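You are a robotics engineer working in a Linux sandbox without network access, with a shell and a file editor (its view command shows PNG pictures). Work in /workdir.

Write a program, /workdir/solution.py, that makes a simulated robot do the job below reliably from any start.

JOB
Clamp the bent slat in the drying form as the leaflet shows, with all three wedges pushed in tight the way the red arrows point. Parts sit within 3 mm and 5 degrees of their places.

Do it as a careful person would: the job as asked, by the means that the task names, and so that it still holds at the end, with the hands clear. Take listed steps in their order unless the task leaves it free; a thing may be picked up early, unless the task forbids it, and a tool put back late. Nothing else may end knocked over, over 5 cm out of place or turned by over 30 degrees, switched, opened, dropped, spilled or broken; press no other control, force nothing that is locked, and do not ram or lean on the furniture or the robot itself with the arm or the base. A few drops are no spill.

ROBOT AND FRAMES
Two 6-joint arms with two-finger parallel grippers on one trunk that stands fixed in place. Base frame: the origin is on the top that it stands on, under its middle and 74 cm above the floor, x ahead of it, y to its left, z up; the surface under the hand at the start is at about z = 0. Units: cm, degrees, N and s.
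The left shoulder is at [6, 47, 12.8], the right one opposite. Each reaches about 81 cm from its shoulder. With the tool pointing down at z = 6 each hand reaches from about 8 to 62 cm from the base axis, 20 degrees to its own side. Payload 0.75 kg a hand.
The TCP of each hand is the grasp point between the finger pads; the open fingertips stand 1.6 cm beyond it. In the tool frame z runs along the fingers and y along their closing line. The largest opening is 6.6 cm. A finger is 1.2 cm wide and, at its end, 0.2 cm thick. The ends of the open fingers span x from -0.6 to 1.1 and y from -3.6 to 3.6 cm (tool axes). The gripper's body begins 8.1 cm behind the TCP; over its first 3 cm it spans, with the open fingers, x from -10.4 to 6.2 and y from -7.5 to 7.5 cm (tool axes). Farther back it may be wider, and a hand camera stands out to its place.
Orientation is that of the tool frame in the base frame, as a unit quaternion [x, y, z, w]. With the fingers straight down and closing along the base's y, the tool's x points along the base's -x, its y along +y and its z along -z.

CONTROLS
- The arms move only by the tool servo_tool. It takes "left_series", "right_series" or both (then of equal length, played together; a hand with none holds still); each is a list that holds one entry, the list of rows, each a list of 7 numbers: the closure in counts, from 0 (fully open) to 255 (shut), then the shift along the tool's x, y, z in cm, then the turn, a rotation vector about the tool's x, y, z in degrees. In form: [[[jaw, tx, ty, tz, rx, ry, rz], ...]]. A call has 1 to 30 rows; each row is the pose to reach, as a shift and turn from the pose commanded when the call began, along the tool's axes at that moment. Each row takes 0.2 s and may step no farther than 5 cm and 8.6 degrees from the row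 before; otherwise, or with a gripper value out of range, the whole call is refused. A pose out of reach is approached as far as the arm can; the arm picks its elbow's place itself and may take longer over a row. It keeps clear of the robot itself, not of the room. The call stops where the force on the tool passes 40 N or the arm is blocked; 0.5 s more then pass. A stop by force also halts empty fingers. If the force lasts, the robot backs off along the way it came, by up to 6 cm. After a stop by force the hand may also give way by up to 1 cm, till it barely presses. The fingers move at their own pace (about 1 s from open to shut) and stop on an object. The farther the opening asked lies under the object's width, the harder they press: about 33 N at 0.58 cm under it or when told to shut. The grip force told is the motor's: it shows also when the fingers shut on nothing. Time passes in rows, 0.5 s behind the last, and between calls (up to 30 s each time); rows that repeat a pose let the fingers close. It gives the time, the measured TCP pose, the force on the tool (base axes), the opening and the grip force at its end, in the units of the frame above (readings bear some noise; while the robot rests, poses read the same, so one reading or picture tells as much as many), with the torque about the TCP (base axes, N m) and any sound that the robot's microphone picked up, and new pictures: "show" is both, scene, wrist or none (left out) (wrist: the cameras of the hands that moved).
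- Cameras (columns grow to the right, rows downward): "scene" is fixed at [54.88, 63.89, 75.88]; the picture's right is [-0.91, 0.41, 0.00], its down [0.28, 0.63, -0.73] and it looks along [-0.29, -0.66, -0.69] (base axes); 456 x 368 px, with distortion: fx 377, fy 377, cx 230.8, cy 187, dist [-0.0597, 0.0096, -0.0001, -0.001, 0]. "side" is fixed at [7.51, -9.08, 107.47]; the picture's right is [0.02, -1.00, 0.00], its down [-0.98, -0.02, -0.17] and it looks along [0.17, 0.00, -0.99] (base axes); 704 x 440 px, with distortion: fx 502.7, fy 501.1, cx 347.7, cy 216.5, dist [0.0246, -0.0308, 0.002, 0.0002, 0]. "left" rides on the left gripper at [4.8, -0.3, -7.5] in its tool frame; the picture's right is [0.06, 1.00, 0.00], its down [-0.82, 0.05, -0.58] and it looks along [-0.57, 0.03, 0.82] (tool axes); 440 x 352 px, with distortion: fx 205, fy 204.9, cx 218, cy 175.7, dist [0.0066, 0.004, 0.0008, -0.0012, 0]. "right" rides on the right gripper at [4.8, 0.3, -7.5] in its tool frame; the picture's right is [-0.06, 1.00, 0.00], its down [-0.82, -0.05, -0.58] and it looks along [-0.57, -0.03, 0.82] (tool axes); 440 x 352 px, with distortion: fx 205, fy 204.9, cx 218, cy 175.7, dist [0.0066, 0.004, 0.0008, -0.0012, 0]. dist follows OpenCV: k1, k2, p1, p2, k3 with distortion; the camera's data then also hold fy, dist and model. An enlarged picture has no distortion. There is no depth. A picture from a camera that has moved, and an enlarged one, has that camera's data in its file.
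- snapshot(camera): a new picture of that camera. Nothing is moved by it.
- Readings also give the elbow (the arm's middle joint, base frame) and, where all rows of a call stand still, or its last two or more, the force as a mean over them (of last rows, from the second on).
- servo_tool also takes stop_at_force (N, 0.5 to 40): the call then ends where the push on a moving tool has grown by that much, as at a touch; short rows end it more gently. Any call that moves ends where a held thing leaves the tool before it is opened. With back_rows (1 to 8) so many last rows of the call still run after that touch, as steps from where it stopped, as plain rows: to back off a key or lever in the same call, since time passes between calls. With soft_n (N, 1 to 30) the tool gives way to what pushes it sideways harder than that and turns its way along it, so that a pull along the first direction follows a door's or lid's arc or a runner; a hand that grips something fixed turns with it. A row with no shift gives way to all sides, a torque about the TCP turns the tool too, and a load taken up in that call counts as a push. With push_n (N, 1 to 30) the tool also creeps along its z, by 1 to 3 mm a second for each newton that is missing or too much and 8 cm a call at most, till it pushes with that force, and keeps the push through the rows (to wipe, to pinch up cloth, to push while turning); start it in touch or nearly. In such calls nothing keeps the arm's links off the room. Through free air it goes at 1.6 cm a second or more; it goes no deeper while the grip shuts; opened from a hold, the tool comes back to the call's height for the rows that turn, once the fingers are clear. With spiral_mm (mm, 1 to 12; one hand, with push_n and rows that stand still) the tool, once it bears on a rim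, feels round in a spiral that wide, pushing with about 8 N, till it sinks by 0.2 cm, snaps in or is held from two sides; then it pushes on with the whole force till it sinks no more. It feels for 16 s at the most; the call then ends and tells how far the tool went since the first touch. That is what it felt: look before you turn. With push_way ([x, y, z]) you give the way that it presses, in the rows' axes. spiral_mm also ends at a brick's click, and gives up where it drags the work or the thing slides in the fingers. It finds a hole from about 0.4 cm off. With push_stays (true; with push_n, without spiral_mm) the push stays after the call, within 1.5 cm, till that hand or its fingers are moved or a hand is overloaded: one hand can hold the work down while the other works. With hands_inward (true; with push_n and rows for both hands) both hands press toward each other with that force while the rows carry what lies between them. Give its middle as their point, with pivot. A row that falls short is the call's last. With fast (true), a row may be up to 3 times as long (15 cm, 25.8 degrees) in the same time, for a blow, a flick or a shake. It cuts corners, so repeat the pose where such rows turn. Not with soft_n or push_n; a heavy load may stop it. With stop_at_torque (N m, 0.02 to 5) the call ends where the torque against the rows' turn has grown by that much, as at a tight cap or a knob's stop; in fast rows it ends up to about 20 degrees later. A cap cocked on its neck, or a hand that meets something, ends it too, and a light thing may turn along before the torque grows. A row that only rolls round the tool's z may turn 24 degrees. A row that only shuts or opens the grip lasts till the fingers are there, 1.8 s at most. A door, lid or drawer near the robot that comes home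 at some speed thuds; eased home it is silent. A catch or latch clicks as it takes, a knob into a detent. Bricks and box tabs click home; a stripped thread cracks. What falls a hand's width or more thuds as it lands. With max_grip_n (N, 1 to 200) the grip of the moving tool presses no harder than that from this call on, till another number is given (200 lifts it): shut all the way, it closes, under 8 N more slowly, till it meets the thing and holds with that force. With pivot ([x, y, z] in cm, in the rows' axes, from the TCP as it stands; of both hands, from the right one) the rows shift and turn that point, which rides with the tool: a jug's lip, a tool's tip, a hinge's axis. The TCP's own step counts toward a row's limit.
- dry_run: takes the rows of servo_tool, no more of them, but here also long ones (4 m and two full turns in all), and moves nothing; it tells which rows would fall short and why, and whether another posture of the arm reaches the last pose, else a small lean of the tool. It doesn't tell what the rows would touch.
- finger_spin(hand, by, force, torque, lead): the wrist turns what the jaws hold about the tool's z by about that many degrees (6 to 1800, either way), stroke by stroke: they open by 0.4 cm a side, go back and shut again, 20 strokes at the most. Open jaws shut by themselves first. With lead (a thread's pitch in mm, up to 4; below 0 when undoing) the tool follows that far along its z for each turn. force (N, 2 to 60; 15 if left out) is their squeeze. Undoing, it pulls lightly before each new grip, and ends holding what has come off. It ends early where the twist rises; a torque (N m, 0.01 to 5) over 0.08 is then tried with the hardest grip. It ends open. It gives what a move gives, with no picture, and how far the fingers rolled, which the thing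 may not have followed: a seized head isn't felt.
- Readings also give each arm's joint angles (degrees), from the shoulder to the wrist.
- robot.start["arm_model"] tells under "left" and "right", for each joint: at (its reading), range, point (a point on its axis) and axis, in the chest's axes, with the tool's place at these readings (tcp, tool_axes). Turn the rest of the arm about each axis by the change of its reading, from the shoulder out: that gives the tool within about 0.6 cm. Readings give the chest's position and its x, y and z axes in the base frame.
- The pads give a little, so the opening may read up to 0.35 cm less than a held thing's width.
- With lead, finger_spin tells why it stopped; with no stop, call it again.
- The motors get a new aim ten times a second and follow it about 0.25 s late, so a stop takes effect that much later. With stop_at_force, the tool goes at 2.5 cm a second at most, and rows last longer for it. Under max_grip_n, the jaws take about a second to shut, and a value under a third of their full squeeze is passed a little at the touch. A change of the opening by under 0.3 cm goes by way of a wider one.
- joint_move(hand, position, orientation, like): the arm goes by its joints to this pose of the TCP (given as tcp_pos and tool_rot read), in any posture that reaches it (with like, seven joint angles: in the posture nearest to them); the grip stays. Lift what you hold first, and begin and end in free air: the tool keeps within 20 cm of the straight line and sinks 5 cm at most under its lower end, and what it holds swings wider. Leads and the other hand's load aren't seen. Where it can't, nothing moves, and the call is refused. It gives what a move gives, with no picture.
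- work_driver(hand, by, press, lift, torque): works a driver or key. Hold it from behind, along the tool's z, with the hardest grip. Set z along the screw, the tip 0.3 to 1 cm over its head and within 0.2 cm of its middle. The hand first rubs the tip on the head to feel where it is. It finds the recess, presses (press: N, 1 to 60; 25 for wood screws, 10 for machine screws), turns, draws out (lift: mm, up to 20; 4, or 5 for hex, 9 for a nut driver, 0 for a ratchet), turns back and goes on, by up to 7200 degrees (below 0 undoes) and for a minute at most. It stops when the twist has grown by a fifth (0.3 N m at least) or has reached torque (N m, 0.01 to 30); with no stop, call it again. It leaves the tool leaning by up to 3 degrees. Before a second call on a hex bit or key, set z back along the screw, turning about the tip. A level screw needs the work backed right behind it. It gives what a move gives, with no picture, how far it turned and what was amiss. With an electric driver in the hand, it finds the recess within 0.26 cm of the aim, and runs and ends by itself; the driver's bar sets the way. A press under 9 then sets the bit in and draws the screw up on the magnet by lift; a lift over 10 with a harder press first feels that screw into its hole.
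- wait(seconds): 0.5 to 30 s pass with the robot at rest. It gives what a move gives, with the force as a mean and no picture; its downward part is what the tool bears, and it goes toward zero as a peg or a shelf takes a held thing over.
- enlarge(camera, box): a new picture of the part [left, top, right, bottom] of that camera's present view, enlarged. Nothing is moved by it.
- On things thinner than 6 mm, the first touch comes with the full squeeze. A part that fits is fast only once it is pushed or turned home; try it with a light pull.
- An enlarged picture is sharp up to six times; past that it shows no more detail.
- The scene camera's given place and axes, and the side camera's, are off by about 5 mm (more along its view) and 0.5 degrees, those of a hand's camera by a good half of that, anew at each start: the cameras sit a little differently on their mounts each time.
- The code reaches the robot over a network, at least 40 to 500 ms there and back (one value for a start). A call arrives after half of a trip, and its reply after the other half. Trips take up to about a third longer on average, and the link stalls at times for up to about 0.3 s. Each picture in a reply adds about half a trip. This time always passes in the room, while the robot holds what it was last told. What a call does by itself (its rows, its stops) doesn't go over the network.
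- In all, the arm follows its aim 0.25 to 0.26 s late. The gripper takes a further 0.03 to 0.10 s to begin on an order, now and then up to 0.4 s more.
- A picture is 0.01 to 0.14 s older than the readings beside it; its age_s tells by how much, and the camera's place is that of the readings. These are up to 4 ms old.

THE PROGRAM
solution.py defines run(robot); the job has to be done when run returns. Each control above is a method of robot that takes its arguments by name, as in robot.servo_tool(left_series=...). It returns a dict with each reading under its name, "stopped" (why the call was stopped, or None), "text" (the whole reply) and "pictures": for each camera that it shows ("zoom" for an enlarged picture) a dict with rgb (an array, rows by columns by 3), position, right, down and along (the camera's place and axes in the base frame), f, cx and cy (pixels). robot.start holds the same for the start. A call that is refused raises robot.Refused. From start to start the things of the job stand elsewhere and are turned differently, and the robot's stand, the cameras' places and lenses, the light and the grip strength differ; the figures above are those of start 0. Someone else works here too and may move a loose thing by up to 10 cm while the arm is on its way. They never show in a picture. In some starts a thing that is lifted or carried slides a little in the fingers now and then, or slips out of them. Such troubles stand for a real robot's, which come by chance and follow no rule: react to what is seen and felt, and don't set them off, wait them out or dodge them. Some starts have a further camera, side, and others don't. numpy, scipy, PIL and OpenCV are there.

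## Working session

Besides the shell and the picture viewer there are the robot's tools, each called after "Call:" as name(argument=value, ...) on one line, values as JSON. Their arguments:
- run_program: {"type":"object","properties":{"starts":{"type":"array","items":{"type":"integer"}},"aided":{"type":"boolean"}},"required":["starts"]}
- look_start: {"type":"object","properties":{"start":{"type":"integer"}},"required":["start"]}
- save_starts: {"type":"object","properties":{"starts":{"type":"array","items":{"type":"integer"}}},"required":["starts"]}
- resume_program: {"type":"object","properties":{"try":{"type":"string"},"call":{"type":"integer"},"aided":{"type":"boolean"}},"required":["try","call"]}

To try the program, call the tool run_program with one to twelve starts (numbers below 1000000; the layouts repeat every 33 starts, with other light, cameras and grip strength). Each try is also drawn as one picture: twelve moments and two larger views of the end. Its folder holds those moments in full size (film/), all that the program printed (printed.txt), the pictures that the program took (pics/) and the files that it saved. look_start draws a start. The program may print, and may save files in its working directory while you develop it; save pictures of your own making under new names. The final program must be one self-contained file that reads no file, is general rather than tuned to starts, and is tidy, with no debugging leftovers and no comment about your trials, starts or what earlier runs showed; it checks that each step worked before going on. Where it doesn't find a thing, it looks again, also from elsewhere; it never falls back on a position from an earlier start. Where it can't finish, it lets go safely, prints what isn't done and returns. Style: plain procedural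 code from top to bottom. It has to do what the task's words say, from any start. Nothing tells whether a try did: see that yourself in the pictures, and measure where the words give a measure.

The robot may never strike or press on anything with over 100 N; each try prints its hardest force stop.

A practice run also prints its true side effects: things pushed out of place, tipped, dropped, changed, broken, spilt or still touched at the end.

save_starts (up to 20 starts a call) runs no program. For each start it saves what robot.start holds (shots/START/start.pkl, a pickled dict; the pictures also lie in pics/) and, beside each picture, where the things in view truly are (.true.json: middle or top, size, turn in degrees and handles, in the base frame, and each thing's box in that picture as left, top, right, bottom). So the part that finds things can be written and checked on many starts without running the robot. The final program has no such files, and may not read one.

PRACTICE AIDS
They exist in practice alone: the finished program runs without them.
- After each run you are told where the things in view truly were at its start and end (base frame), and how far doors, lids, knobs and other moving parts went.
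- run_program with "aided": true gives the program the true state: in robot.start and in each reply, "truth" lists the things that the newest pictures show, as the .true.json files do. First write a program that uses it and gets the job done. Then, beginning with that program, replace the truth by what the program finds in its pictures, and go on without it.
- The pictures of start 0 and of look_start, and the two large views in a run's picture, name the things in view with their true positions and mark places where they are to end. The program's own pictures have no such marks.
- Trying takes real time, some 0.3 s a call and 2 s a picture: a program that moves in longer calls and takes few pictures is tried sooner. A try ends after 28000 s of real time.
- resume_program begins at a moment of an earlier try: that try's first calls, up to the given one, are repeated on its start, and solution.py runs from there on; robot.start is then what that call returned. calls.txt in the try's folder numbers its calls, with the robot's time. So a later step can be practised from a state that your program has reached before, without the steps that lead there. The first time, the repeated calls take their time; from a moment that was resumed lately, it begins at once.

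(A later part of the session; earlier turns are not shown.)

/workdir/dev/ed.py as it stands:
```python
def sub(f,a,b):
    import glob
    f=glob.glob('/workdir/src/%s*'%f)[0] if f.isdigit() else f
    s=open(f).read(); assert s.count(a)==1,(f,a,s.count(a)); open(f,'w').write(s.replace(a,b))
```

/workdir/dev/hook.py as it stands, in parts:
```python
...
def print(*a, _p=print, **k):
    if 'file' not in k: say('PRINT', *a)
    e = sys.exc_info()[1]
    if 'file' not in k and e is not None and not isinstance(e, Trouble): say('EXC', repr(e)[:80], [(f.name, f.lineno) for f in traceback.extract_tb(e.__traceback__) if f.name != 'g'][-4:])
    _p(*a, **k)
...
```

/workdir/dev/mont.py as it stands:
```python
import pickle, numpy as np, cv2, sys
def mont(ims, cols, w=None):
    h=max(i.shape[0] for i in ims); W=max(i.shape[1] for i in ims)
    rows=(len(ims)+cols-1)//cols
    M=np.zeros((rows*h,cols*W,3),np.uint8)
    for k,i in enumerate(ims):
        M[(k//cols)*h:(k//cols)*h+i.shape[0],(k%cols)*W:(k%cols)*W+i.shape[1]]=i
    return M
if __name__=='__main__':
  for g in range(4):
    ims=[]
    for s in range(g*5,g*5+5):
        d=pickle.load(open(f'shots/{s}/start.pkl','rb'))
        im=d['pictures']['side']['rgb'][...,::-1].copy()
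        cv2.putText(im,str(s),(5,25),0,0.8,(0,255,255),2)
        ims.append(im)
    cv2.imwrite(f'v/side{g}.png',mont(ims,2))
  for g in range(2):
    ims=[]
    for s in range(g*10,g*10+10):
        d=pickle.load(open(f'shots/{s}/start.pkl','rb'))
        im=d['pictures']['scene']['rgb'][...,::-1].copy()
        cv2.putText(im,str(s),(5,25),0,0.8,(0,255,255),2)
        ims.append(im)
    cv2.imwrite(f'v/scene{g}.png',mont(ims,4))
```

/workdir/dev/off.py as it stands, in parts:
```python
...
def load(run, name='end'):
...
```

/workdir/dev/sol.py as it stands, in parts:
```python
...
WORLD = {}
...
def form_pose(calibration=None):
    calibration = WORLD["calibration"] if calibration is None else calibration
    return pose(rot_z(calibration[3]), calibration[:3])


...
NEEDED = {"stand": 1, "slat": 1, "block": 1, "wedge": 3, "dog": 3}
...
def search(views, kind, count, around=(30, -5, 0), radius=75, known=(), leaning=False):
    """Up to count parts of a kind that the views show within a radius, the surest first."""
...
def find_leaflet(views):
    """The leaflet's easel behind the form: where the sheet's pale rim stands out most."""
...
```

View /workdir/runs/052_start119/film.png

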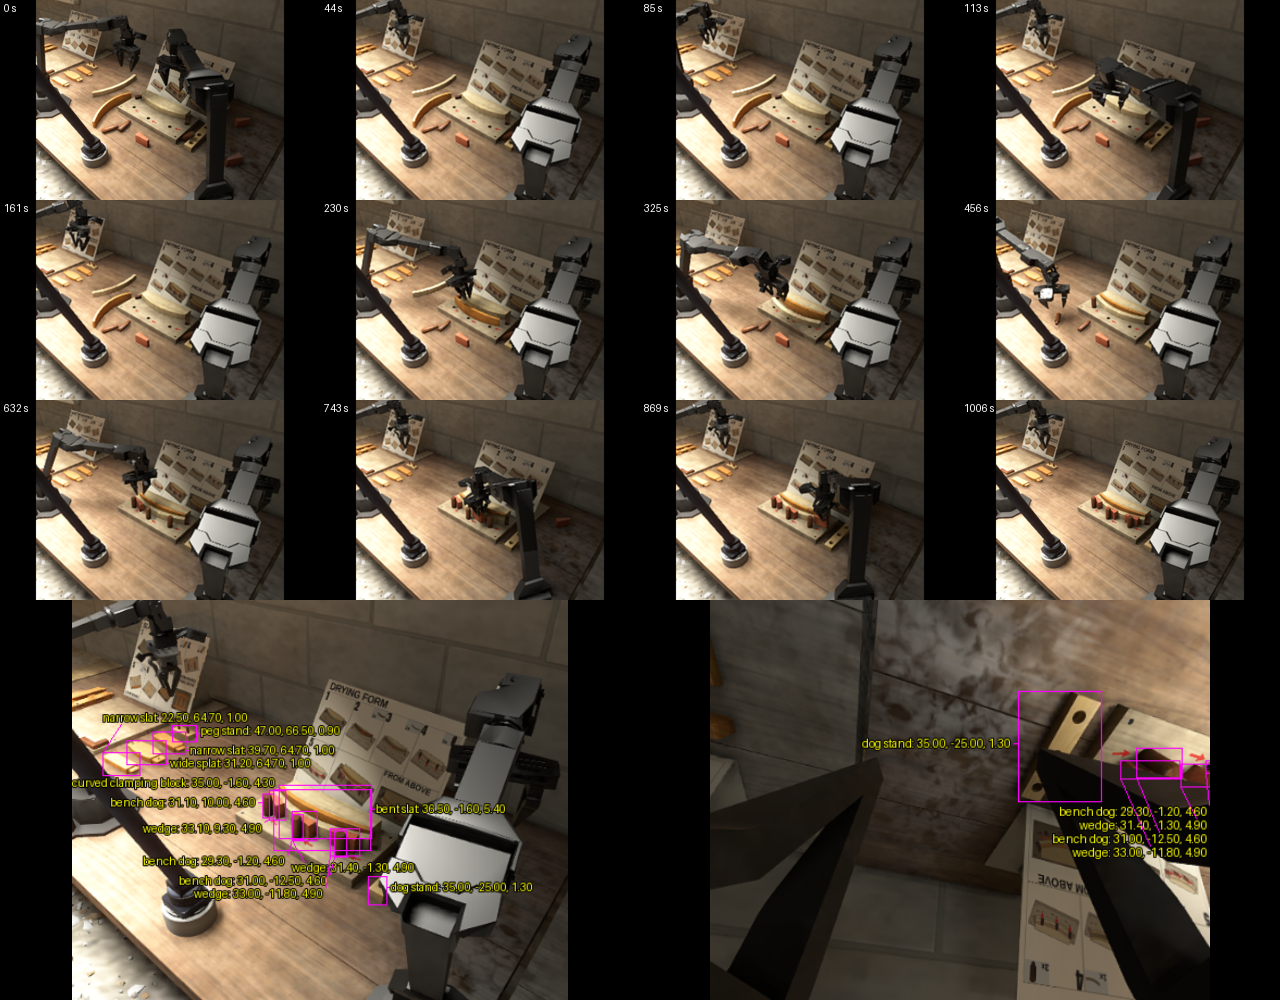

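```bash
cd /workdir && ls dev; cat dev/off.py; cat dev/det.py; cat dev/t_job.py; cat dev/resume.py; ls runs/052_start119/pics | head -70; cat runs/052_start119/pics/005_right.json
```

```text
acc.pkl
adv.py
base0.py
blk.py
build.sh
cal1.py
cal2.py
cal3.py
cases.txt
crop.py
det.py
det2.py
dims.py
dims2.py
dims3.py
dryfit.py
dryfit2.py
dryrows.pkl
ed.py
fing.py
fits.py
fitted.pkl
fitted2.pkl
flat.py
flip.py
fr.py
gmm.py
gmm2.py
hand.py
holes.py
hook.py
inhand.py
inhand2.py
kin.py
kin2.py
kin3.py
l.sh
lag.pkl
lag.py
lag2.py
lag3.py
lay.py
leafm.py
lean.py
lean0.py
m.py
mont.py
noise.py
noise2.py
noise3.py
o.sh
off.py
plans.py
resume.py
s.sh
sends.py
show.py
sol.py
stats.py
stats2.py
t_close.py
t_drop.py
t_dry.py
t_flat.py
t_force.py
t_grips.py
t_job.py
t_leaf.py
t_peek.py
t_pin.py
t_replay.py
t_res.py
t_survey.py
t_trunk.py
t_trunk2.py
tmp.py
tmp2.py
tri.py
vis0.py
wrap.py
import sys, pickle, json, importlib
sys.path.insert(0,'/workdir/dev')
import numpy as np, cv2
import sol as S
from sol import *
from mont import mont
np.set_printoptions(precision=2, suppress=True, linewidth=200)
def load(run, name='end'):
    d=pickle.load(open(f'/workdir/runs/{run}/{name}.pkl','rb'))
    WORLD.clear(); WORLD.update(d['W'])
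    vs=[]
    for k,(hand,pic,rep) in enumerate(d['views']):
        v=make_view(hand,pic,rep); v['id']=k; v['pic']=pic; v['reply']=rep
        f=np.array([pic['f'],pic.get('fy',pic['f'])]); M=np.array([[f[0],0,pic['cx']],[0,f[1],pic['cy']],[0,0,1]])
        v['rgb']=cv2.undistort(pic['rgb'],M,np.array(pic.get('dist',np.zeros(5)),float))
        vs.append(v)
    return d,vs
def bgr(v,sc=1):
    im=v['rgb'][...,::-1].copy()
    if sc!=1: im=cv2.resize(im,None,fx=sc,fy=sc,interpolation=cv2.INTER_CUBIC if sc>1 else cv2.INTER_AREA)
    cv2.putText(im,str(v['id']),(3,14),0,0.5,(0,255,255),1)
    return im
def draw(im,v,thing,sc=1,col=(0,255,0),others=()):
    placed=inv(camera_pose(v))@thing['pose']
    if 'edges' in SHAPES[thing['kind']]:
        e=visible_edges(v,placed,SHAPES[thing['kind']]['edges'],thing['kind'],others)
    else: e=SHAPES[thing['kind']]['skin']
    if not len(e): return
    p=apply(placed,e[:,:3]); p=p[p[:,2]>1]
    for u in project(v,p):
        if abs(u).max()<5000: cv2.circle(im,tuple(np.int32((u+0.5)*sc*16-8)),10,col,-1,cv2.LINE_AA,4)
KIND={'bent slat':'slat','curved clamping block':'block','bench dog':'dog','wedge':'wedge','dog stand':'stand','leaflet':'leaflet'}
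def truth_things(T):
    out=[]
    for t in T:
        k=KIND.get(t['name']); c=np.array(t['centre'],float); y=t['yaw']
        if not k: continue
        if k=='slat': P=pose(rot_z(y+90),c)@shift(-1.64,0,0)
        if k=='block': P=pose(rot_z(y+90),c)@shift(-1.7,0,0)
        if k=='wedge': P=pose(rot_z(y+180),c)
        if k=='stand': P=pose(rot_z(y+90),c)
        if k=='dog': P=pose(rot_z(y-90)@rot_y(t.get('tilt',0)),c)
        if k=='leaflet': P=pose(rot_z(y+90)@rot_x(90),[c[0],c[1],0])@shift(-9.65,0,0)
        out.append({'kind':k,'pose':P,'t':t})
    return out
import sys,time; sys.path.insert(0,'dev')
from off import *
F=pickle.load(open('dev/fitted.pkl','rb'))
for s in map(int,sys.argv[1:]):
    d,vs=load(f'008_start{s}'); T=F[s]; WORLD['things']=[]; WORLD['table_colours']={'left':[],'right':[]}
    vs=[v for v in vs if v['id'] not in (1,2,12,13)]
    t0=time.time(); L=find_leaflet([v for v in vs if v['hand']=='right']); WORLD['things'].append(L); tl=[t for t in T if t['kind']=='leaflet']
    print('\n==',s,'L',untwist(inv(tl[0]['pose'])@L['pose'])[[0,2,4]] if tl else None,end='')
    for kind,n in NEEDED.items():
        t0=time.time(); r=search(vs,kind,n+1,known=WORLD['things']); line=''
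        for i,t in enumerate(r):
            m=min((x for x in T if x['kind']==kind),key=lambda x:norm(x['pose'][:3,3]-t['pose'][:3,3])); e=norm(m['pose'][:3,3]-t['pose'][:3,3])
            ax=2 if kind=='dog' else 0; a=np.degrees(np.arccos(np.clip(m['pose'][:3,ax]@t['pose'][:3,ax],-1,1)))
            line+=' [%s%s e%.1f a%.0f t%.2f]'%('EXTRA ' if i>=n else '',np.round(t['pose'][:2,3]).astype(int) if e>1 else '',e,a,t['trust'])
        print(' ',kind,line,'MISSING' if len(r)<n else '',end=''); WORLD['things']+=r[:n]
job = run
def run(robot): guarded(robot, job)
def resume_from(RUN, steps, lost=('slat',), things=None):
    global begin, get_bearings, STEPS
    d = pickle.load(open(f'/workdir/runs/{RUN}/end.pkl', 'rb')); b = begin
    def begin(robot):
        start = robot.start
        class R:
            Refused = robot.Refused
            def __getattr__(self, n): return getattr(robot, n)
        r = R(); r.start = {**d['views'][0][2], 'pictures': {h: p for h, p, _ in d['views'][:2]}}
        b(r); WORLD['robot'] = robot; WORLD['reply'] = robot.wait(seconds=0.5)
        for k in ('calibration', 'covariance', 'things', 'wall', 'form_found', 'table_colours'): WORLD[k] = d['W'][k]
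        for h in SHOULDER: WORLD['arms'][h]['command'] = resting_command(h)
        for t in WORLD['things']:
            t['lost'] = t['kind'] in lost
    def get_bearings(): pass
    STEPS = STEPS[:steps]
def truth_of(name):
    r = WORLD['robot'].snapshot(camera='scene')
    return [(t['centre'], t['yaw'], t['tilt']) for t in r.get('truth', []) if name in t['name']]
000_left.json
000_left.png
000_right.json
000_right.png
000_scene.json
000_scene.png
000_side.json
000_side.png
006_right.json
006_right.png
008_right.json
008_right.png
011_right.json
011_right.png
013_right.json
013_right.png
017_right.json
017_right.png
019_right.json
019_right.png
022_right.json
022_right.png
024_right.json
024_right.png
026_right.json
026_right.png
029_right.json
029_right.png
031_right.json
031_right.png
035_left.json
035_left.png
038_left.json
038_left.png
041_left.json
041_left.png
043_left.json
043_left.png
047_left.json
047_left.png
049_left.json
049_left.png
051_left.json
051_left.png
054_left.json
054_left.png
059_left.json
059_left.png
063_left.json
063_left.png
069_right.json
069_right.png
072_right.json
072_right.png
074_right.json
074_right.png
077_right.json
077_right.png
080_right.json
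080_right.png
083_right.json
083_right.png
085_right.json
085_right.png
088_right.json
088_right.png
090_right.json
090_right.png
092_right.json
092_right.pngcat: runs/052_start119/pics/005_right.json: No such file or directory
```

```bash
cd /workdir && sed -n 1,110p runs/052_start119/calls.txt | awk '{printf "%s | ", $0} END {print ""}'
```

```text
1 0.8 s joint_move | 2 3.8 s servo_tool | 3 4.6 s joint_move | 4 6.3 s servo_tool | 5 6.4 s snapshot | 6 10.8 s servo_tool | 7 10.9 s snapshot | 8 16.0 s servo_tool | 9 16.0 s snapshot | 10 19.1 s servo_tool | 11 19.2 s snapshot | 12 20.4 s servo_tool | 13 23.6 s servo_tool | 14 23.6 s snapshot | 15 26.9 s servo_tool | 16 26.9 s snapshot | 17 31.5 s servo_tool | 18 31.6 s snapshot | 19 34.4 s servo_tool | 20 34.4 s snapshot | 21 36.4 s servo_tool | 22 36.5 s snapshot | 23 38.3 s servo_tool | 24 38.4 s snapshot | 25 40.4 s servo_tool | 26 40.4 s snapshot | 27 44.1 s servo_tool | 28 47.5 s servo_tool | 29 47.5 s snapshot | 30 51.4 s servo_tool | 31 51.5 s snapshot | 32 56.6 s servo_tool | 33 56.6 s snapshot | 34 59.7 s servo_tool | 35 59.8 s snapshot | 36 61.0 s servo_tool | 37 63.8 s servo_tool | 38 63.9 s snapshot | 39 66.1 s servo_tool | 40 66.1 s snapshot | 41 68.1 s servo_tool | 42 68.2 s snapshot | 43 70.6 s servo_tool | 44 70.7 s snapshot | 45 80.3 s servo_tool | 46 85.5 s servo_tool | 47 85.5 s snapshot | 48 86.8 s servo_tool | 49 92.2 s servo_tool | 50 92.2 s snapshot | 51 93.1 s joint_move | 52 96.9 s servo_tool | 53 97.6 s joint_move | 54 100.4 s servo_tool | 55 100.4 s snapshot | 56 104.5 s servo_tool | 57 104.6 s snapshot | 58 109.6 s servo_tool | 59 109.7 s snapshot | 60 112.7 s servo_tool | 61 112.8 s snapshot | 62 114.1 s servo_tool | 63 117.0 s servo_tool | 64 117.1 s snapshot | 65 120.3 s servo_tool | 66 120.3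 s snapshot | 67 125.0 s servo_tool | 68 125.0 s snapshot | 69 127.8 s servo_tool | 70 127.9 s snapshot | 71 129.9 s servo_tool | 72 129.9 s snapshot | 73 131.7 s servo_tool | 74 131.8 s snapshot | 75 133.8 s servo_tool | 76 133.8 s snapshot | 77 137.3 s servo_tool | 78 140.7 s servo_tool | 79 140.8 s snapshot | 80 144.7 s servo_tool | 81 144.8 s snapshot | 82 149.8 s servo_tool | 83 149.9 s snapshot | 84 152.9 s servo_tool | 85 153.0 s snapshot | 86 154.3 s servo_tool | 87 157.1 s servo_tool | 88 157.1 s snapshot | 89 159.3 s servo_tool | 90 159.4 s snapshot | 91 161.4 s servo_tool | 92 161.4 s snapshot | 93 163.9 s servo_tool | 94 164.0 s snapshot | 95 174.3 s servo_tool | 96 175.4 s servo_tool | 97 177.4 s servo_tool | 98 177.4 s snapshot | 99 178.8 s servo_tool | 100 183.4 s servo_tool | 101 183.5 s snapshot | 102 184.8 s servo_tool | 103 186.0 s servo_tool | 104 186.1 s snapshot | 105 187.3 s servo_tool | 106 192.1 s servo_tool | 107 192.1 s snapshot | 108 196.1 s servo_tool | 109 197.2 s servo_tool | 110 200.2 s servo_tool | 
```

```bash
cd /workdir && cat runs/052_start119/pics/054_left.json | tr -d '\n ' ; echo; python3 - <<'E'
import cv2, numpy as np
fs=['047_left','049_left','051_left','054_left','059_left','063_left']
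ims=[cv2.imread(f'runs/052_start119/pics/{f}.png') for f in fs]
for im,f in zip(ims,fs): cv2.putText(im,f,(3,14),0,0.5,(0,255,255),1)
cv2.imwrite('/tmp/m119.png',np.vstack([np.hstack(ims[:3]),np.hstack(ims[3:])]))
E
cat dev/hook.py; cat dev/t_replay.py; cat dev/sol.py | head -5; cat dev/build.sh
```

```text
{"position":[18.1,20.13,37.56],"right":[0.7102,0.704,0.0067],"down":[0.6578,-0.667,0.35],"along":[0.2508,-0.2441,-0.9367],"f":205.0,"cx":218.0,"cy":175.7,"fy":204.9,"dist":[0.0066,0.004,0.0008,-0.0012,0],"model":"radial","age_s":0.089}


# ======== development hooks
import pickle, sys, time, traceback, functools
np.set_printoptions(precision=2, suppress=True, linewidth=200)
OUT = open('out.txt', 'w')
def say(*a): print('%6.1f' % WORLD.get('reply', {}).get('time_s', 0), *a, file=OUT, flush=True)
def print(*a, _p=print, **k):
    if 'file' not in k: say('PRINT', *a)
    e = sys.exc_info()[1]
    if 'file' not in k and e is not None and not isinstance(e, Trouble): say('EXC', repr(e)[:80], [(f.name, f.lineno) for f in traceback.extract_tb(e.__traceback__) if f.name != 'g'][-4:])
    _p(*a, **k)
def dump(name, **kw):
    W = {k: v for k, v in WORLD.items() if k not in ('robot', 'reply', 'views', 'first_views')}
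    W['reply'] = {k: v for k, v in WORLD['reply'].items() if k != 'pictures'}
    pickle.dump(dict(W=W, **kw), open(name + '.pkl', 'wb'))
VIEWS, FITS = [], []
def brief(m): return '%s yaw %.1f tilt %.1f' % (m[:3, 3], bearing(m[:3, 0]), np.degrees(np.arccos(np.clip(abs(m[2, 2]), -1, 1))))
def wrapped(name, after=None, before=None):
    f = globals()[name]
    def g(*a, **k):
        c = before(*a, **k) if before else None
        t = time.process_time(); r = f(*a, **k); WORLD['cpu'] = time.process_time() - t
        if after: after(r, c, *a, **k)
        return r
    globals()[name] = g
def _mv(v, c, hand, picture, reply):
    v['id'] = len(VIEWS); VIEWS.append((hand, picture, {k: x for k, x in reply.items() if k != 'pictures'}))
wrapped('make_view', _mv)
def _fit(r, c, views, kind, edges, place, *a, **k):
    WORLD['fit'] = 'v%s share %.2f n %d' % ([v['id'] for v in views], r[2], r[3])
    if kind and len(views) < 3: FITS.append((kind, [(v['id'], place(r[0], v)) for v in views], r[2], r[3]))
    WORLD.setdefault("best", []).append((r[2] * r[3] ** 0.5, WORLD["fit"])); WORLD["best"] = WORLD["best"][-20:]
wrapped('fit_edges', _fit)
wrapped('send', lambda r, c, hand, goals, **o: (r['stopped'] or o) and say('    send', hand, {k: v for k, v in o.items() if k != 'push_way'}, 'moved', tool_pose(hand)[:3, 3] - c, 'F', r[hand + '_contact_force'], (r['stopped'] or '')[:160], [l for l in r['text'].split('\n') if 'spiral' in l or 'sound' in l][:2]), lambda hand, *a, **k: tool_pose(hand)[:3, 3])
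wrapped('settle', lambda r, c, hand, goal, *a, **k: r > 0.15 and say('    settle', hand, 'left %.2f' % r, tool_pose(hand)[:3, 3] - goal[:3, 3], 'in %.1f s' % (WORLD['reply']['time_s'] - c)), lambda *a, **k: WORLD['reply']['time_s'])
wrapped('search', lambda r, c, views, kind, *a, **k: say('  search', kind, [v['id'] for v in views][:4], ['%s t%.2f' % (brief(t['pose']), t['trust']) for t in r], 'cpu %.1f' % WORLD['cpu']))
wrapped('plan_carry', lambda r, c, thing, *a: say('  plan', thing['kind'], thing['pose'][:3, 3], 'cost %.1f' % r['cost'], r.get('hand'), r.get('grip'), r.get('final'), 'cpu %.1f' % WORLD['cpu']))
wrapped('pick_up', lambda r, c, thing, plan: say(' pick', thing['kind'], r, 'opening', opening(plan['hand'])), lambda thing, plan: say(' PICK', thing['kind'], plan['hand'], brief(plan['from'] @ GRIPS[thing['kind']][plan['grip']]['pose']), '->', brief(plan['to'] @ GRIPS[thing['kind']][plan['grip']]['pose'])))
wrapped('lies_as_known', lambda r, c, views, thing, *a: say('   lies', thing['kind'], r, WORLD['best'][0][1], [b[1].split()[-3] for b in WORLD['best'][1:]] or '', 'change', untwist(inv(c) @ thing['pose'])), lambda views, thing, *a: (WORLD.update(best=[]), thing['pose'])[1])
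wrapped('plan_shove', lambda r, c, thing: say(' SHOVE', thing['kind'], r[1], r[2], 'cpu %.1f' % WORLD['cpu']))
wrapped('measure_in_hand', lambda r, c, hand, *a: say('   in hand', max(WORLD['best'])[1], 'change', untwist(shift(-FINGERTIP) @ WORLD['held'][hand]['in_hand'] @ inv(c) @ shift(FINGERTIP)), 'opening', opening(hand)), lambda hand, *a: WORLD['held'][hand]['in_hand'])
wrapped('align_on_form', lambda r, c, view, *a: say('   form', WORLD['fit'], untwist(inv(form_pose()) @ r @ form_pose())))
wrapped('inspect', lambda r, c, thing, station, *a: say(' ERROR', thing['kind'], station, r))
wrapped('plan_push', lambda r, c, thing, spot, d, length, *a, **k: say(' push', thing['kind'], r[0], brief(r[1]), 'length %.2f' % length))
wrapped('let_go', None, lambda hand, placed: say(' let go', hand, untwist(inv(placed) @ tool_pose(hand) @ WORLD['held'][hand]['in_hand']), 'F', WORLD['reply'][hand + '_contact_force']))
wrapped('feel_down', lambda r, c, hand, goal, beyond, *a: say('    feel', hand, 'beyond', beyond, 'left', (tool_pose(hand) - goal)[:3, 3], 'F', WORLD['reply'][hand + '_contact_force']))
wrapped('still_there', lambda r, c, *a: say(' still there', r))
def _offs(r, c, things, *a):
    if len(things) == 2:
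        st = int(np.argmin([norm(apply(inv(form_pose()), things[1]['pose'][:3, 3])[:2] - h) for h in HOLES]))
        say('  offset', st, '%.3f' % ((things[0]['pose'][:3, 3] - apply(things[1]['pose'], [0, 0, PIN_LENGTH - DOG_LENGTH / 2])) @ arrow_direction(st)), r['hand'], 'w', misplacement(things[0], st), 'd', misplacement(things[1], st)[:5], 'view %.0f' % wrap(bearing(camera_pose(r)[:3, 1]) - bearing(arrow_direction(st))))
wrapped('look_on_form', _offs)
wrapped('wedge_excess', lambda r, c, w, st: say(' EXCESS', st, '%.3f' % r))
wrapped('push', lambda r, c, thing, stance, d, start, end: say(' PUSHED', thing['kind'], 'from %.2f to %.2f went %.3f' % (start, end, r)))
wrapped('see_to', None, lambda *a: say('STEP', *a))
LOG = []
wrapped('send', lambda r, c, hand, goals, **o: LOG.append(dict(hand=hand, cmd=inverse(hand, WORLD['arms'][hand]['command']), read=inverse(hand, read_pose(hand, r)), before=c, t=r['time_s'], ok=WORLD['arms'][hand]['in_step'] and not o, held=hand in WORLD['held'], path=np.array([inverse(hand, g) for g in goals]))), lambda hand, *a, **k: (inverse(hand, WORLD['arms'][hand]['command']), inverse(hand, read_pose(hand, WORLD['reply']))))
CREEP = []
wrapped('send', lambda r, c, hand, goals, **o: len(goals) == 2 and goals[0] is goals[1] and CREEP.append('%.2f>%.2f' % (norm(goals[0][:3, 3] - c[0]), (apply(tool_pose(hand), FINGERTIP) - c[1]) @ unit(goals[0][:3, 3] - c[0]))), lambda hand, *a, **k: (WORLD['arms'][hand]['command'][:3, 3].copy(), apply(tool_pose(hand), FINGERTIP)))
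wrapped('push', lambda *a: (say('  creep', *CREEP), CREEP.clear()))
def guarded(robot, fn):
    try: fn(robot)
    except Exception as e: say('EXC', [(f.name, f.lineno) for f in traceback.extract_tb(e.__traceback__) if f.name != 'g'][2:]); print(repr(e)[:200])
    finally:
        say('form', WORLD['calibration'][:4], 'cpu %.0f' % time.process_time()); dump('end', views=VIEWS, fits=FITS, log=LOG, truth=robot.start.get('truth')); OUT.flush()
RUN, T0, T1, NAME = '020_start0', 243, 268.5, 'curved'
def job(robot):
    d = pickle.load(open(f'/workdir/runs/{RUN}/end.pkl', 'rb'))
    WORLD.update(d['W']); WORLD.update(robot=robot, reply=robot.start, held={})
    for e in d['log']:
        if T0 <= e['t'] <= T1:
            hand = e['hand']; arm = WORLD['arms'][hand]; arm['command'] = forward(hand, e['before'][0]); arm['jaw'] = 0
            r = send(hand, [forward(hand, q) for q in e['path']], show='both')
            say('tip', apply(inv(form_pose()) @ tool_pose(hand), FINGERTIP), r[hand + '_contact_force'], [(t['centre'], t['yaw'], t['tilt']) for t in r['truth'] if NAME in t['name']])
def run(robot): guarded(robot, job)
"""Clamps the bent slat in the drying form, in the leaflet's order: slat, curved block, three dogs, three wedges.

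The hand cameras find the form, which also serves to calibrate both arms, and then the loose parts. Each part is
measured before it is gripped, again in the hand, and once more in its place. Poses are 4 x 4 matrices in the true
base frame; units are cm, degrees and N.
#!/bin/bash
cd /workdir; cat src/*.py > solution.py
if [ -n "$1" ]; then cat dev/hook.py dev/$1 >> solution.py; fi
cat src/*.py > dev/sol.py; python3 -m py_compile solution.py
```

View /tmp/m119.png

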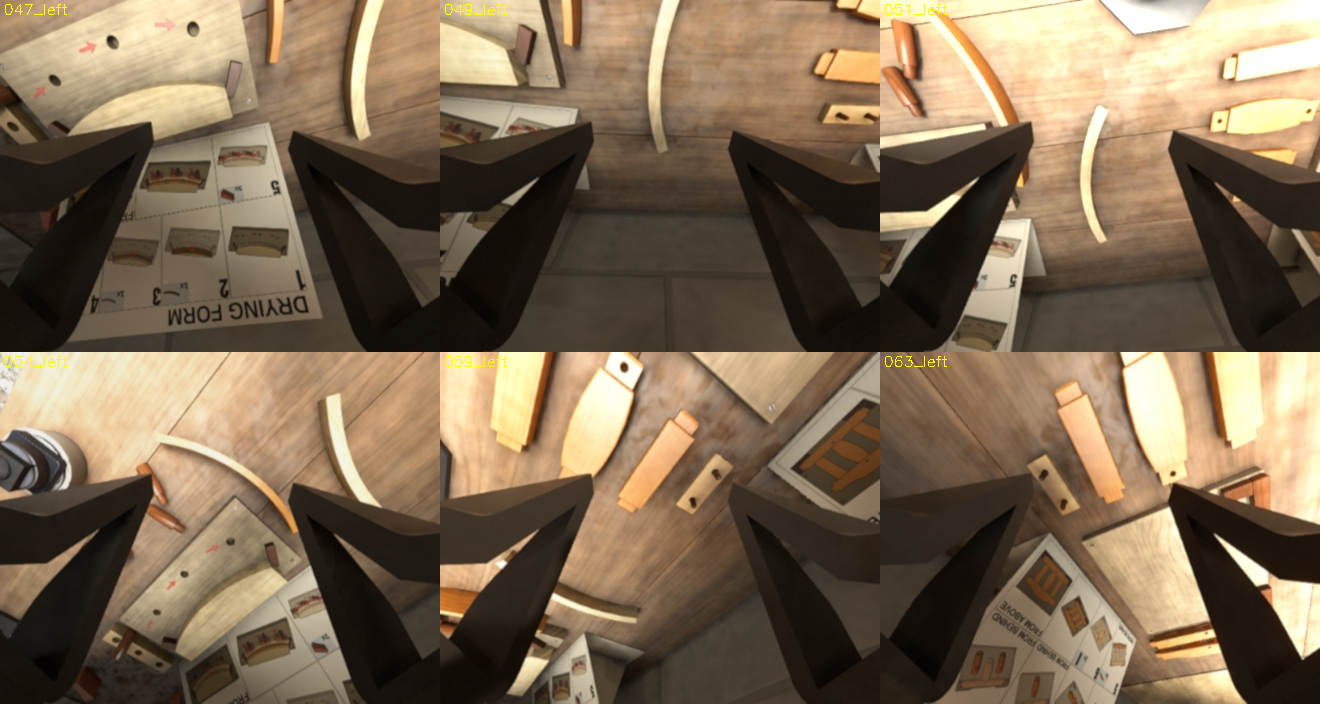

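```bash
cd /workdir && python3 - <<'E'
import json,glob,numpy as np,collections
for f in ('059','063'):
    j=json.load(open(f'runs/052_start119/pics/{f}_left.json')); print(j['position'],j['along'])
print(sorted(int(p.split('/')[-1]) for p in glob.glob('shots/*') if p.split('/')[-1].isdigit()))
own={'bent slat','curved clamping block','bench dog','wedge','dog stand'}
for s in range(33):
    T={}
    for f in glob.glob(f'shots/{s}/pics/*.true.json'):
        d=json.load(open(f))
        for t in (d if isinstance(d,list) else d.get('things',d)):
            c=t.get('centre') or t.get('top')
            T[(t['name'],tuple(c))]=t
    if not T: continue
    st=[c for (n,c) in T if n=='dog stand']
    fy=st[0][1]+23.5 if st else np.nan
    o=[c[1]-fy for (n,c) in T if n in own]
    x=[(n,round(c[0]),round(c[1]-fy)) for (n,c) in T if n not in own and abs(c[1]-fy)<75 and n!='leaflet']
    print(s,'fy',fy,'own y',round(min(o)),round(max(o)),'nearest others',sorted(x,key=lambda e:abs(e[2]))[:3])
E
```

```text
[34.83, 73.32, 28.86] [0.348, -0.4757, -0.8078]
[35.64, 58.0, 29.0] [0.252, 0.5128, -0.8207]
[0, 1, 2, 3, 4, 5, 6, 7, 8, 9, 10, 11, 12, 13, 14, 15, 16, 17, 18, 19, 20, 21, 22, 23, 24, 25, 26, 27, 28, 29, 30, 31, 32]
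0 fy -1.5 own y -33 31 nearest others []
1 fy -11.5 own y -34 45 nearest others []
2 fy -11.5 own y -45 44 nearest others []
3 fy -1.5 own y -38 44 nearest others []
4 fy -1.5 own y -38 36 nearest others []
5 fy -1.5 own y -38 44 nearest others []
6 fy -1.5 own y -41 42 nearest others []
7 fy -1.5 own y -41 40 nearest others []
8 fy -1.5 own y -40 37 nearest others []
9 fy -1.5 own y -36 45 nearest others []
10 fy -11.5 own y -36 45 nearest others []
11 fy -1.5 own y -37 37 nearest others [('round peg', 37, 66), ('narrow slat', 30, 66), ('wide splat', 21, 66)]
12 fy -1.5 own y -42 44 nearest others []
13 fy -1.5 own y -37 36 nearest others [('round peg', 47, 66), ('narrow slat', 40, 66), ('wide splat', 31, 66)]
14 fy -6.5 own y -34 40 nearest others [('round peg', 42, 66), ('narrow slat', 35, 66), ('wide splat', 26, 66)]
15 fy -11.5 own y -42 46 nearest others [('round peg', 47, 66), ('narrow slat', 40, 66), ('wide splat', 31, 66)]
16 fy -12.399999999999999 own y -38 43 nearest others [('round peg', 47, 66), ('narrow slat', 40, 67), ('wide splat', 31, 67)]
17 fy -1.5 own y -38 43 nearest others []
18 fy -1.5 own y -41 38 nearest others []
19 fy -1.5 own y -41 44 nearest others []
20 fy -1.5 own y -41 35 nearest others []
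21 fy -1.5 own y -43 38 nearest others []
22 fy -1.5 own y -39 33 nearest others [('round peg', 47, 66), ('narrow slat', 40, 66), ('wide splat', 31, 66)]
23 fy -11.5 own y -41 45 nearest others []
24 fy -1.5 own y -41 44 nearest others []
25 fy -1.5 own y -34 43 nearest others []
26 fy -6.5 own y -39 36 nearest others [('round peg', 47, 66), ('narrow slat', 40, 66), ('wide splat', 31, 66)]
27 fy -4.199999999999999 own y -27 41 nearest others [('round peg', 37, 68), ('narrow slat', 30, 69), ('wide splat', 21, 69)]
28 fy -1.5 own y -33 34 nearest others []
29 fy -1.5 own y -44 42 nearest others []
30 fy -1.5 own y -43 43 nearest others []
31 fy -1.5 own y -46 39 nearest others [('round peg', 47, 66), ('narrow slat', 40, 66), ('wide splat', 31, 66)]
32 fy -1.5 own y -38 41 nearest others []
```

```bash
cd /workdir && cat dev/ed.py && grep -n "BENCH_HALF_WIDTH" src/*.py && cat runs/052_start114/printed.txt && sed -n 60,135p runs/052_start114/calls.txt | awk '{printf "%s | ", $0} END {print ""}' && ls runs/052_start114/pics/*.png | sed 's/.*\///' | sed -n 20,60p | tr '\n' ' '
```

```text
def sub(f,a,b):
    import glob
    f=glob.glob('/workdir/src/%s*'%f)[0] if f.isdigit() else f
    s=open(f).read(); assert s.count(a)==1,(f,a,s.count(a)); open(f,'w').write(s.replace(a,b))
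src/50_planning.py:58:BENCH_HALF_WIDTH = 51
src/50_planning.py:159:              BENCH_HALF_WIDTH - abs(points[:, 1] - form_pose()[1, 3])]
trouble: the slat isn't seen at its place
the slat is clamped
60 117.4 s servo_tool | 61 119.3 s servo_tool | 62 123.0 s servo_tool | 63 123.5 s snapshot | 64 125.2 s servo_tool | 65 127.2 s servo_tool | 66 128.5 s servo_tool | 67 129.8 s servo_tool | 68 131.2 s servo_tool | 69 132.5 s servo_tool | 70 133.8 s servo_tool | 71 136.5 s servo_tool | 72 139.5 s servo_tool | 73 144.6 s servo_tool | 74 146.2 s servo_tool | 75 149.5 s servo_tool | 76 149.9 s snapshot | 77 151.9 s servo_tool | 78 154.6 s servo_tool | 79 155.0 s snapshot | 80 156.9 s servo_tool | 81 159.8 s servo_tool | 82 160.3 s snapshot | 83 162.2 s servo_tool | 84 168.7 s servo_tool | 85 171.3 s servo_tool | 86 171.8 s snapshot | 87 173.7 s servo_tool | 88 174.8 s joint_move | 89 176.9 s servo_tool | 90 177.3 s snapshot | 91 179.1 s servo_tool | 92 185.0 s servo_tool | 93 185.5 s snapshot | 94 189.8 s servo_tool | 95 196.8 s servo_tool | 96 198.2 s servo_tool | 97 198.6 s snapshot | 98 200.9 s servo_tool | 99 202.6 s servo_tool | 100 203.0 s snapshot | 101 204.7 s servo_tool | 102 206.1 s servo_tool | 103 207.4 s servo_tool | 104 208.8 s servo_tool | 105 210.2 s servo_tool | 106 211.5 s servo_tool | 107 212.7 s servo_tool | 108 213.8 s servo_tool | 109 215.0 s servo_tool | 110 216.9 s servo_tool | 111 218.8 s servo_tool | 112 220.6 s servo_tool | 113 221.0 s snapshot | 114 222.7 s servo_tool | 115 224.6 s servo_tool | 116 226.0 s servo_tool | 117 227.3 s servo_tool | 118 228.6 s servo_tool | 119 230.0 s servo_tool | 120 231.4 s servo_tool | 121 234.4 s servo_tool | 122 237.3 s servo_tool | 123 239.5 s servo_tool | 124 244.1 s servo_tool | 125 244.5 s snapshot | 126 246.4 s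 servo_tool | 127 249.2 s servo_tool | 128 249.6 s snapshot | 129 252.4 s servo_tool | 130 253.7 s servo_tool | 131 254.9 s servo_tool | 132 256.3 s servo_tool | 133 257.6 s servo_tool | 134 259.0 s servo_tool | 135 260.3 s servo_tool | 
049_left.png 052_left.png 054_left.png 057_left.png 061_left.png 065_left.png 081_left.png 097_right.png 100_right.png 104_right.png 109_right.png 113_right.png 117_right.png 122_right.png 126_right.png 140_right.png 154_right.png 157_right.png 185_right.png 191_left.png 194_left.png 207_left.png 223_right.png 226_right.png 248_right.png 251_right.png 252_zoom.png 255_right.png 256_zoom.png 269_right.png 270_zoom.png 273_right.png 274_zoom.png 284_right.png 285_zoom.png 290_right.png 291_zoom.png 295_right.png 296_zoom.png 299_right.png 300_zoom.png 
```

```bash
cd /workdir && python3 - <<'E'
import cv2, numpy as np
fs=['081_left','097_right','100_right','104_right','109_right','113_right','117_right','122_right','126_right']
ims=[cv2.imread(f'runs/052_start114/pics/{f}.png') for f in fs]
for im,f in zip(ims,fs): cv2.putText(im,f,(3,14),0,0.5,(0,255,255),1)
cv2.imwrite('/tmp/m114.png',np.vstack([np.hstack(ims[k:k+3]) for k in (0,3,6)]))
E
```

```text
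(no output)
```

View /tmp/m114.png

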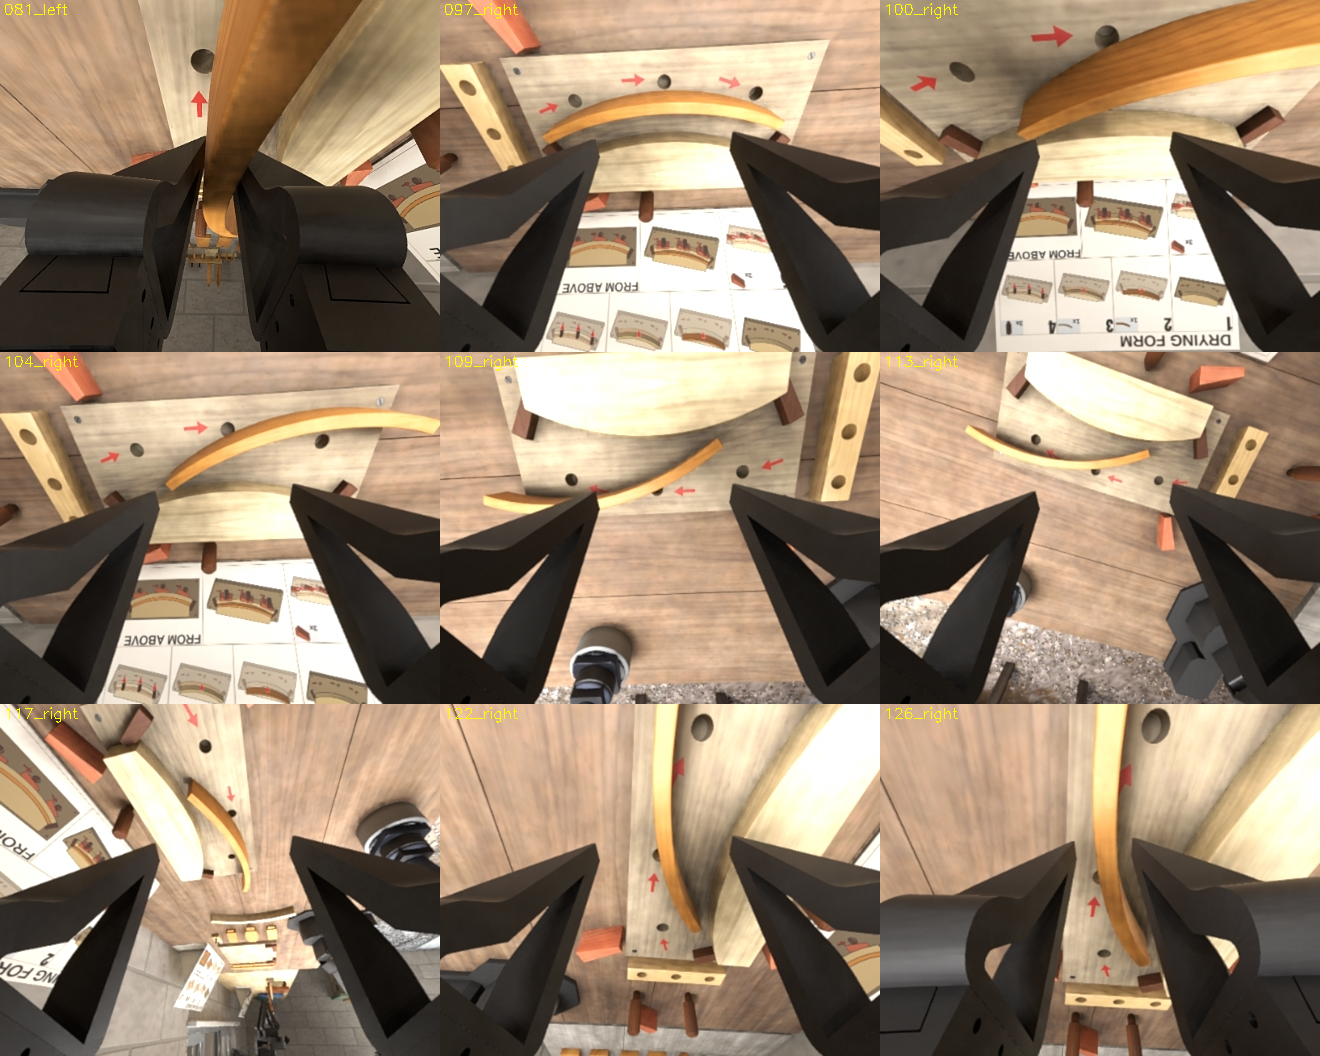

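```bash
cd /workdir && cp -r src src_ctx11a && python3 - <<'E'
import sys; sys.path.insert(0,'dev')
from ed import sub
sub('50','BENCH_HALF_WIDTH = 51\n','')
sub('40','''NEEDED = {"stand": 1, "slat": 1, "block": 1, "wedge": 3, "dog": 3}
''','''NEEDED = {"stand": 1, "slat": 1, "block": 1, "wedge": 3, "dog": 3}
# Parts are sought no farther than this to either side of the form; what lies beyond belongs to other work.
SEARCH_HALF_WIDTH = 58
''')
sub('50','''RAISING_ROLL = {"slat": 61, "block": 52}
''','''RAISING_ROLL = {"slat": 61, "block": 52}
BENCH_HALF_WIDTH = 51
''')
sub('40','''    xs, ys = (np.arange(max(middle - radius, low), min(middle + radius, high), 0.6)
              for middle, low, high in zip(around, (-8, -72), (70, 60)))
''','''    bounds = np.array([[-10, 70], form_pose()[1, 3] + SEARCH_HALF_WIDTH * np.array([-1, 1])])
    xs, ys = (np.arange(max(middle - radius, low), min(middle + radius, high), 0.6)
              for middle, (low, high) in zip(np.clip(around[:2], *bounds.T), bounds))
''')
sub('40','''            if thing["trust"] > max([0.15] + [twin["trust"] for twin in twins]):
''','''            ours = abs(thing["pose"] - form_pose())[1, 3] < SEARCH_HALF_WIDTH
            if ours and thing["trust"] > max([0.15] + [twin["trust"] for twin in twins]):
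''')
E
diff -r src src_ctx11a; dev/build.sh; ls runs/*/end.pkl 2>/dev/null | tr '\n' ' '
```

```text
diff -r src/40_finding.py src_ctx11a/40_finding.py
25,26d24
< # Parts are sought no farther than this to either side of the form; what lies beyond belongs to other work.
< SEARCH_HALF_WIDTH = 58
165d162
<     bounds = np.array([[-10, 70], form_pose()[1, 3] + SEARCH_HALF_WIDTH * np.array([-1, 1])])
167c164
<               for middle, (low, high) in zip(np.clip(around[:2], *bounds.T), bounds))
---
>               for middle, low, high in zip(around, (-8, -72), (70, 60)))
339,340c336
<             ours = abs(thing["pose"] - form_pose())[1, 3] < SEARCH_HALF_WIDTH
<             if ours and thing["trust"] > max([0.15] + [twin["trust"] for twin in twins]):
---
>             if thing["trust"] > max([0.15] + [twin["trust"] for twin in twins]):
runs/007_start0/end.pkl runs/008_start1/end.pkl runs/008_start10/end.pkl runs/008_start11/end.pkl runs/008_start16/end.pkl runs/008_start2/end.pkl runs/008_start3/end.pkl runs/008_start4/end.pkl runs/008_start5/end.pkl runs/008_start6/end.pkl runs/008_start7/end.pkl runs/008_start8/end.pkl runs/008_start9/end.pkl runs/009_start8/end.pkl runs/010_start7/end.pkl runs/011_start7/end.pkl runs/012_start7/end.pkl runs/013_start7/end.pkl runs/014_start7/end.pkl runs/014_start8/end.pkl runs/014_start9/end.pkl runs/015_start7/end.pkl runs/016_start6/end.pkl runs/017_start7/end.pkl runs/018_start6/end.pkl runs/019_start7/end.pkl runs/020_start0/end.pkl runs/020_start3/end.pkl runs/020_start5/end.pkl runs/021_start0/end.pkl runs/022_start2/end.pkl runs/023_start0/end.pkl runs/024_start0/end.pkl runs/026_start2/end.pkl runs/029_start0/end.pkl runs/029_start1/end.pkl runs/031_start3/end.pkl runs/033_start3/end.pkl runs/034_start3/end.pkl runs/035_start3/end.pkl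 runs/036_start0/end.pkl runs/037_start9/end.pkl runs/039_start2/end.pkl runs/050_start0/end.pkl runs/050_start107/end.pkl runs/050_start12/end.pkl 
```

```bash
cd /workdir && cat > dev/det3.py <<'E'
import sys,time; sys.path.insert(0,'dev')
from off import *
F=pickle.load(open('dev/fitted.pkl','rb'))
for s in map(int,sys.argv[1:]):
    d,vs=load(f'008_start{s}'); T=F[s]; WORLD['things']=[]; WORLD['table_colours']={'left':[],'right':[]}
    vs=[v for v in vs if v['id'] not in (1,2,12,13)]
    WORLD['things'].append(find_leaflet([v for v in vs if v['hand']=='right']))
    line='== %d'%s
    for kind,n in NEEDED.items():
        r=search(vs,kind,n,known=WORLD['things'])
        e=[min(norm(x['pose'][:3,3]-t['pose'][:3,3]) for x in T if x['kind']==kind) for t in r]
        line+='  %s %d/%d emax %.1f tmin %.2f'%(kind,len(r),n,max(e,default=-1),min([t['trust'] for t in r],default=-1))
        WORLD['things']+=r
    print(line,flush=True)
for spot in ((45,66,1.5),(-20,0,1.5),(80,-90,1.5)):
    try: print(spot,[t['pose'][:3,3] for t in search(vs,'stand',1,np.array(spot),5,[],True)])
    except Exception as e: print(spot,repr(e))
E
cat src_ctx11a/*.py > dev/sol.py; (python3 dev/det3.py 1 2 3 5 8 10 11 16 > /tmp/old.txt 2>&1 &) ; sleep 8; cat src/*.py > dev/sol.py; python3 dev/det3.py 1 2 3 5 8 10 11 16 > /tmp/new.txt 2>&1; sleep 10; echo OLD; cat /tmp/old.txt; echo NEW; cat /tmp/new.txt
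```

```text
OLD
== 1  stand 1/1 emax 0.1 tmin 0.72  slat 1/1 emax 0.0 tmin 0.75  block 1/1 emax 0.1 tmin 0.82  wedge 3/3 emax 0.1 tmin 0.72  dog 3/3 emax 0.3 tmin 0.53
== 2  stand 1/1 emax 0.1 tmin 0.61  slat 1/1 emax 0.2 tmin 0.69  block 1/1 emax 0.5 tmin 0.73  wedge 3/3 emax 0.1 tmin 0.65  dog 3/3 emax 0.2 tmin 0.46
== 3  stand 1/1 emax 0.0 tmin 0.51  slat 1/1 emax 0.0 tmin 0.75  block 1/1 emax 0.1 tmin 0.56  wedge 3/3 emax 0.4 tmin 0.38  dog 3/3 emax 0.2 tmin 0.47
== 5  stand 1/1 emax 0.0 tmin 0.67  slat 1/1 emax 0.1 tmin 0.67  block 1/1 emax 0.2 tmin 0.70  wedge 3/3 emax 0.1 tmin 0.79  dog 3/3 emax 0.3 tmin 0.27
== 8  stand 1/1 emax 0.2 tmin 0.75  slat 1/1 emax 0.2 tmin 0.62  block 1/1 emax 0.2 tmin 0.68  wedge 3/3 emax 0.2 tmin 0.49  dog 3/3 emax 0.2 tmin 0.53
== 10  stand 1/1 emax 0.0 tmin 0.85  slat 1/1 emax 0.0 tmin 0.78  block 1/1 emax 0.0 tmin 0.76  wedge 3/3 emax 0.2 tmin 0.80  dog 3/3 emax 0.4 tmin 0.45
== 11  stand 1/1 emax 0.1 tmin 0.81  slat 1/1 emax 0.1 tmin 0.74  block 1/1 emax 0.1 tmin 0.77  wedge 3/3 emax 0.4 tmin 0.76  dog 3/3 emax 0.1 tmin 0.51
== 16  stand 1/1 emax 0.1 tmin 0.68  slat 1/1 emax 0.2 tmin 0.69  block 1/1 emax 0.3 tmin 0.77  wedge 3/3 emax 0.1 tmin 0.73  dog 3/3 emax 0.3 tmin 0.30
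(45, 66, 1.5) ValueError('need at least one array to concatenate')
(-20, 0, 1.5) ValueError('cannot reshape array of size 0 into shape (0,2)')
(80, -90, 1.5) ValueError('cannot reshape array of size 0 into shape (0,2)')
NEW
== 1  stand 1/1 emax 0.1 tmin 0.71  slat 1/1 emax 0.0 tmin 0.75  block 1/1 emax 0.1 tmin 0.82  wedge 3/3 emax 0.1 tmin 0.71  dog 3/3 emax 0.3 tmin 0.54
== 2  stand 1/1 emax 0.3 tmin 0.56  slat 1/1 emax 0.2 tmin 0.68  block 1/1 emax 0.5 tmin 0.73  wedge 3/3 emax 0.1 tmin 0.64  dog 3/3 emax 0.2 tmin 0.46
== 3  stand 1/1 emax 0.0 tmin 0.51  slat 1/1 emax 0.0 tmin 0.75  block 1/1 emax 0.1 tmin 0.57  wedge 3/3 emax 0.4 tmin 0.39  dog 3/3 emax 0.2 tmin 0.47
== 5  stand 1/1 emax 0.0 tmin 0.66  slat 1/1 emax 0.3 tmin 0.72  block 1/1 emax 0.2 tmin 0.70  wedge 3/3 emax 0.1 tmin 0.78  dog 3/3 emax 0.8 tmin 0.20
== 8  stand 1/1 emax 0.2 tmin 0.74  slat 1/1 emax 0.2 tmin 0.63  block 1/1 emax 0.2 tmin 0.68  wedge 3/3 emax 0.2 tmin 0.49  dog 3/3 emax 0.2 tmin 0.53
== 10  stand 1/1 emax 0.0 tmin 0.84  slat 1/1 emax 0.0 tmin 0.78  block 1/1 emax 0.0 tmin 0.76  wedge 3/3 emax 0.2 tmin 0.79  dog 3/3 emax 0.4 tmin 0.44
== 11  stand 1/1 emax 0.1 tmin 0.81  slat 1/1 emax 0.2 tmin 0.73  block 1/1 emax 0.1 tmin 0.77  wedge 3/3 emax 0.4 tmin 0.76  dog 3/3 emax 0.1 tmin 0.57
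== 16  stand 1/1 emax 0.1 tmin 0.68  slat 1/1 emax 0.2 tmin 0.69  block 1/1 emax 0.3 tmin 0.77  wedge 3/3 emax 0.1 tmin 0.72  dog 3/3 emax 0.2 tmin 0.29
(45, 66, 1.5) []
(-20, 0, 1.5) []
(80, -90, 1.5) []
```

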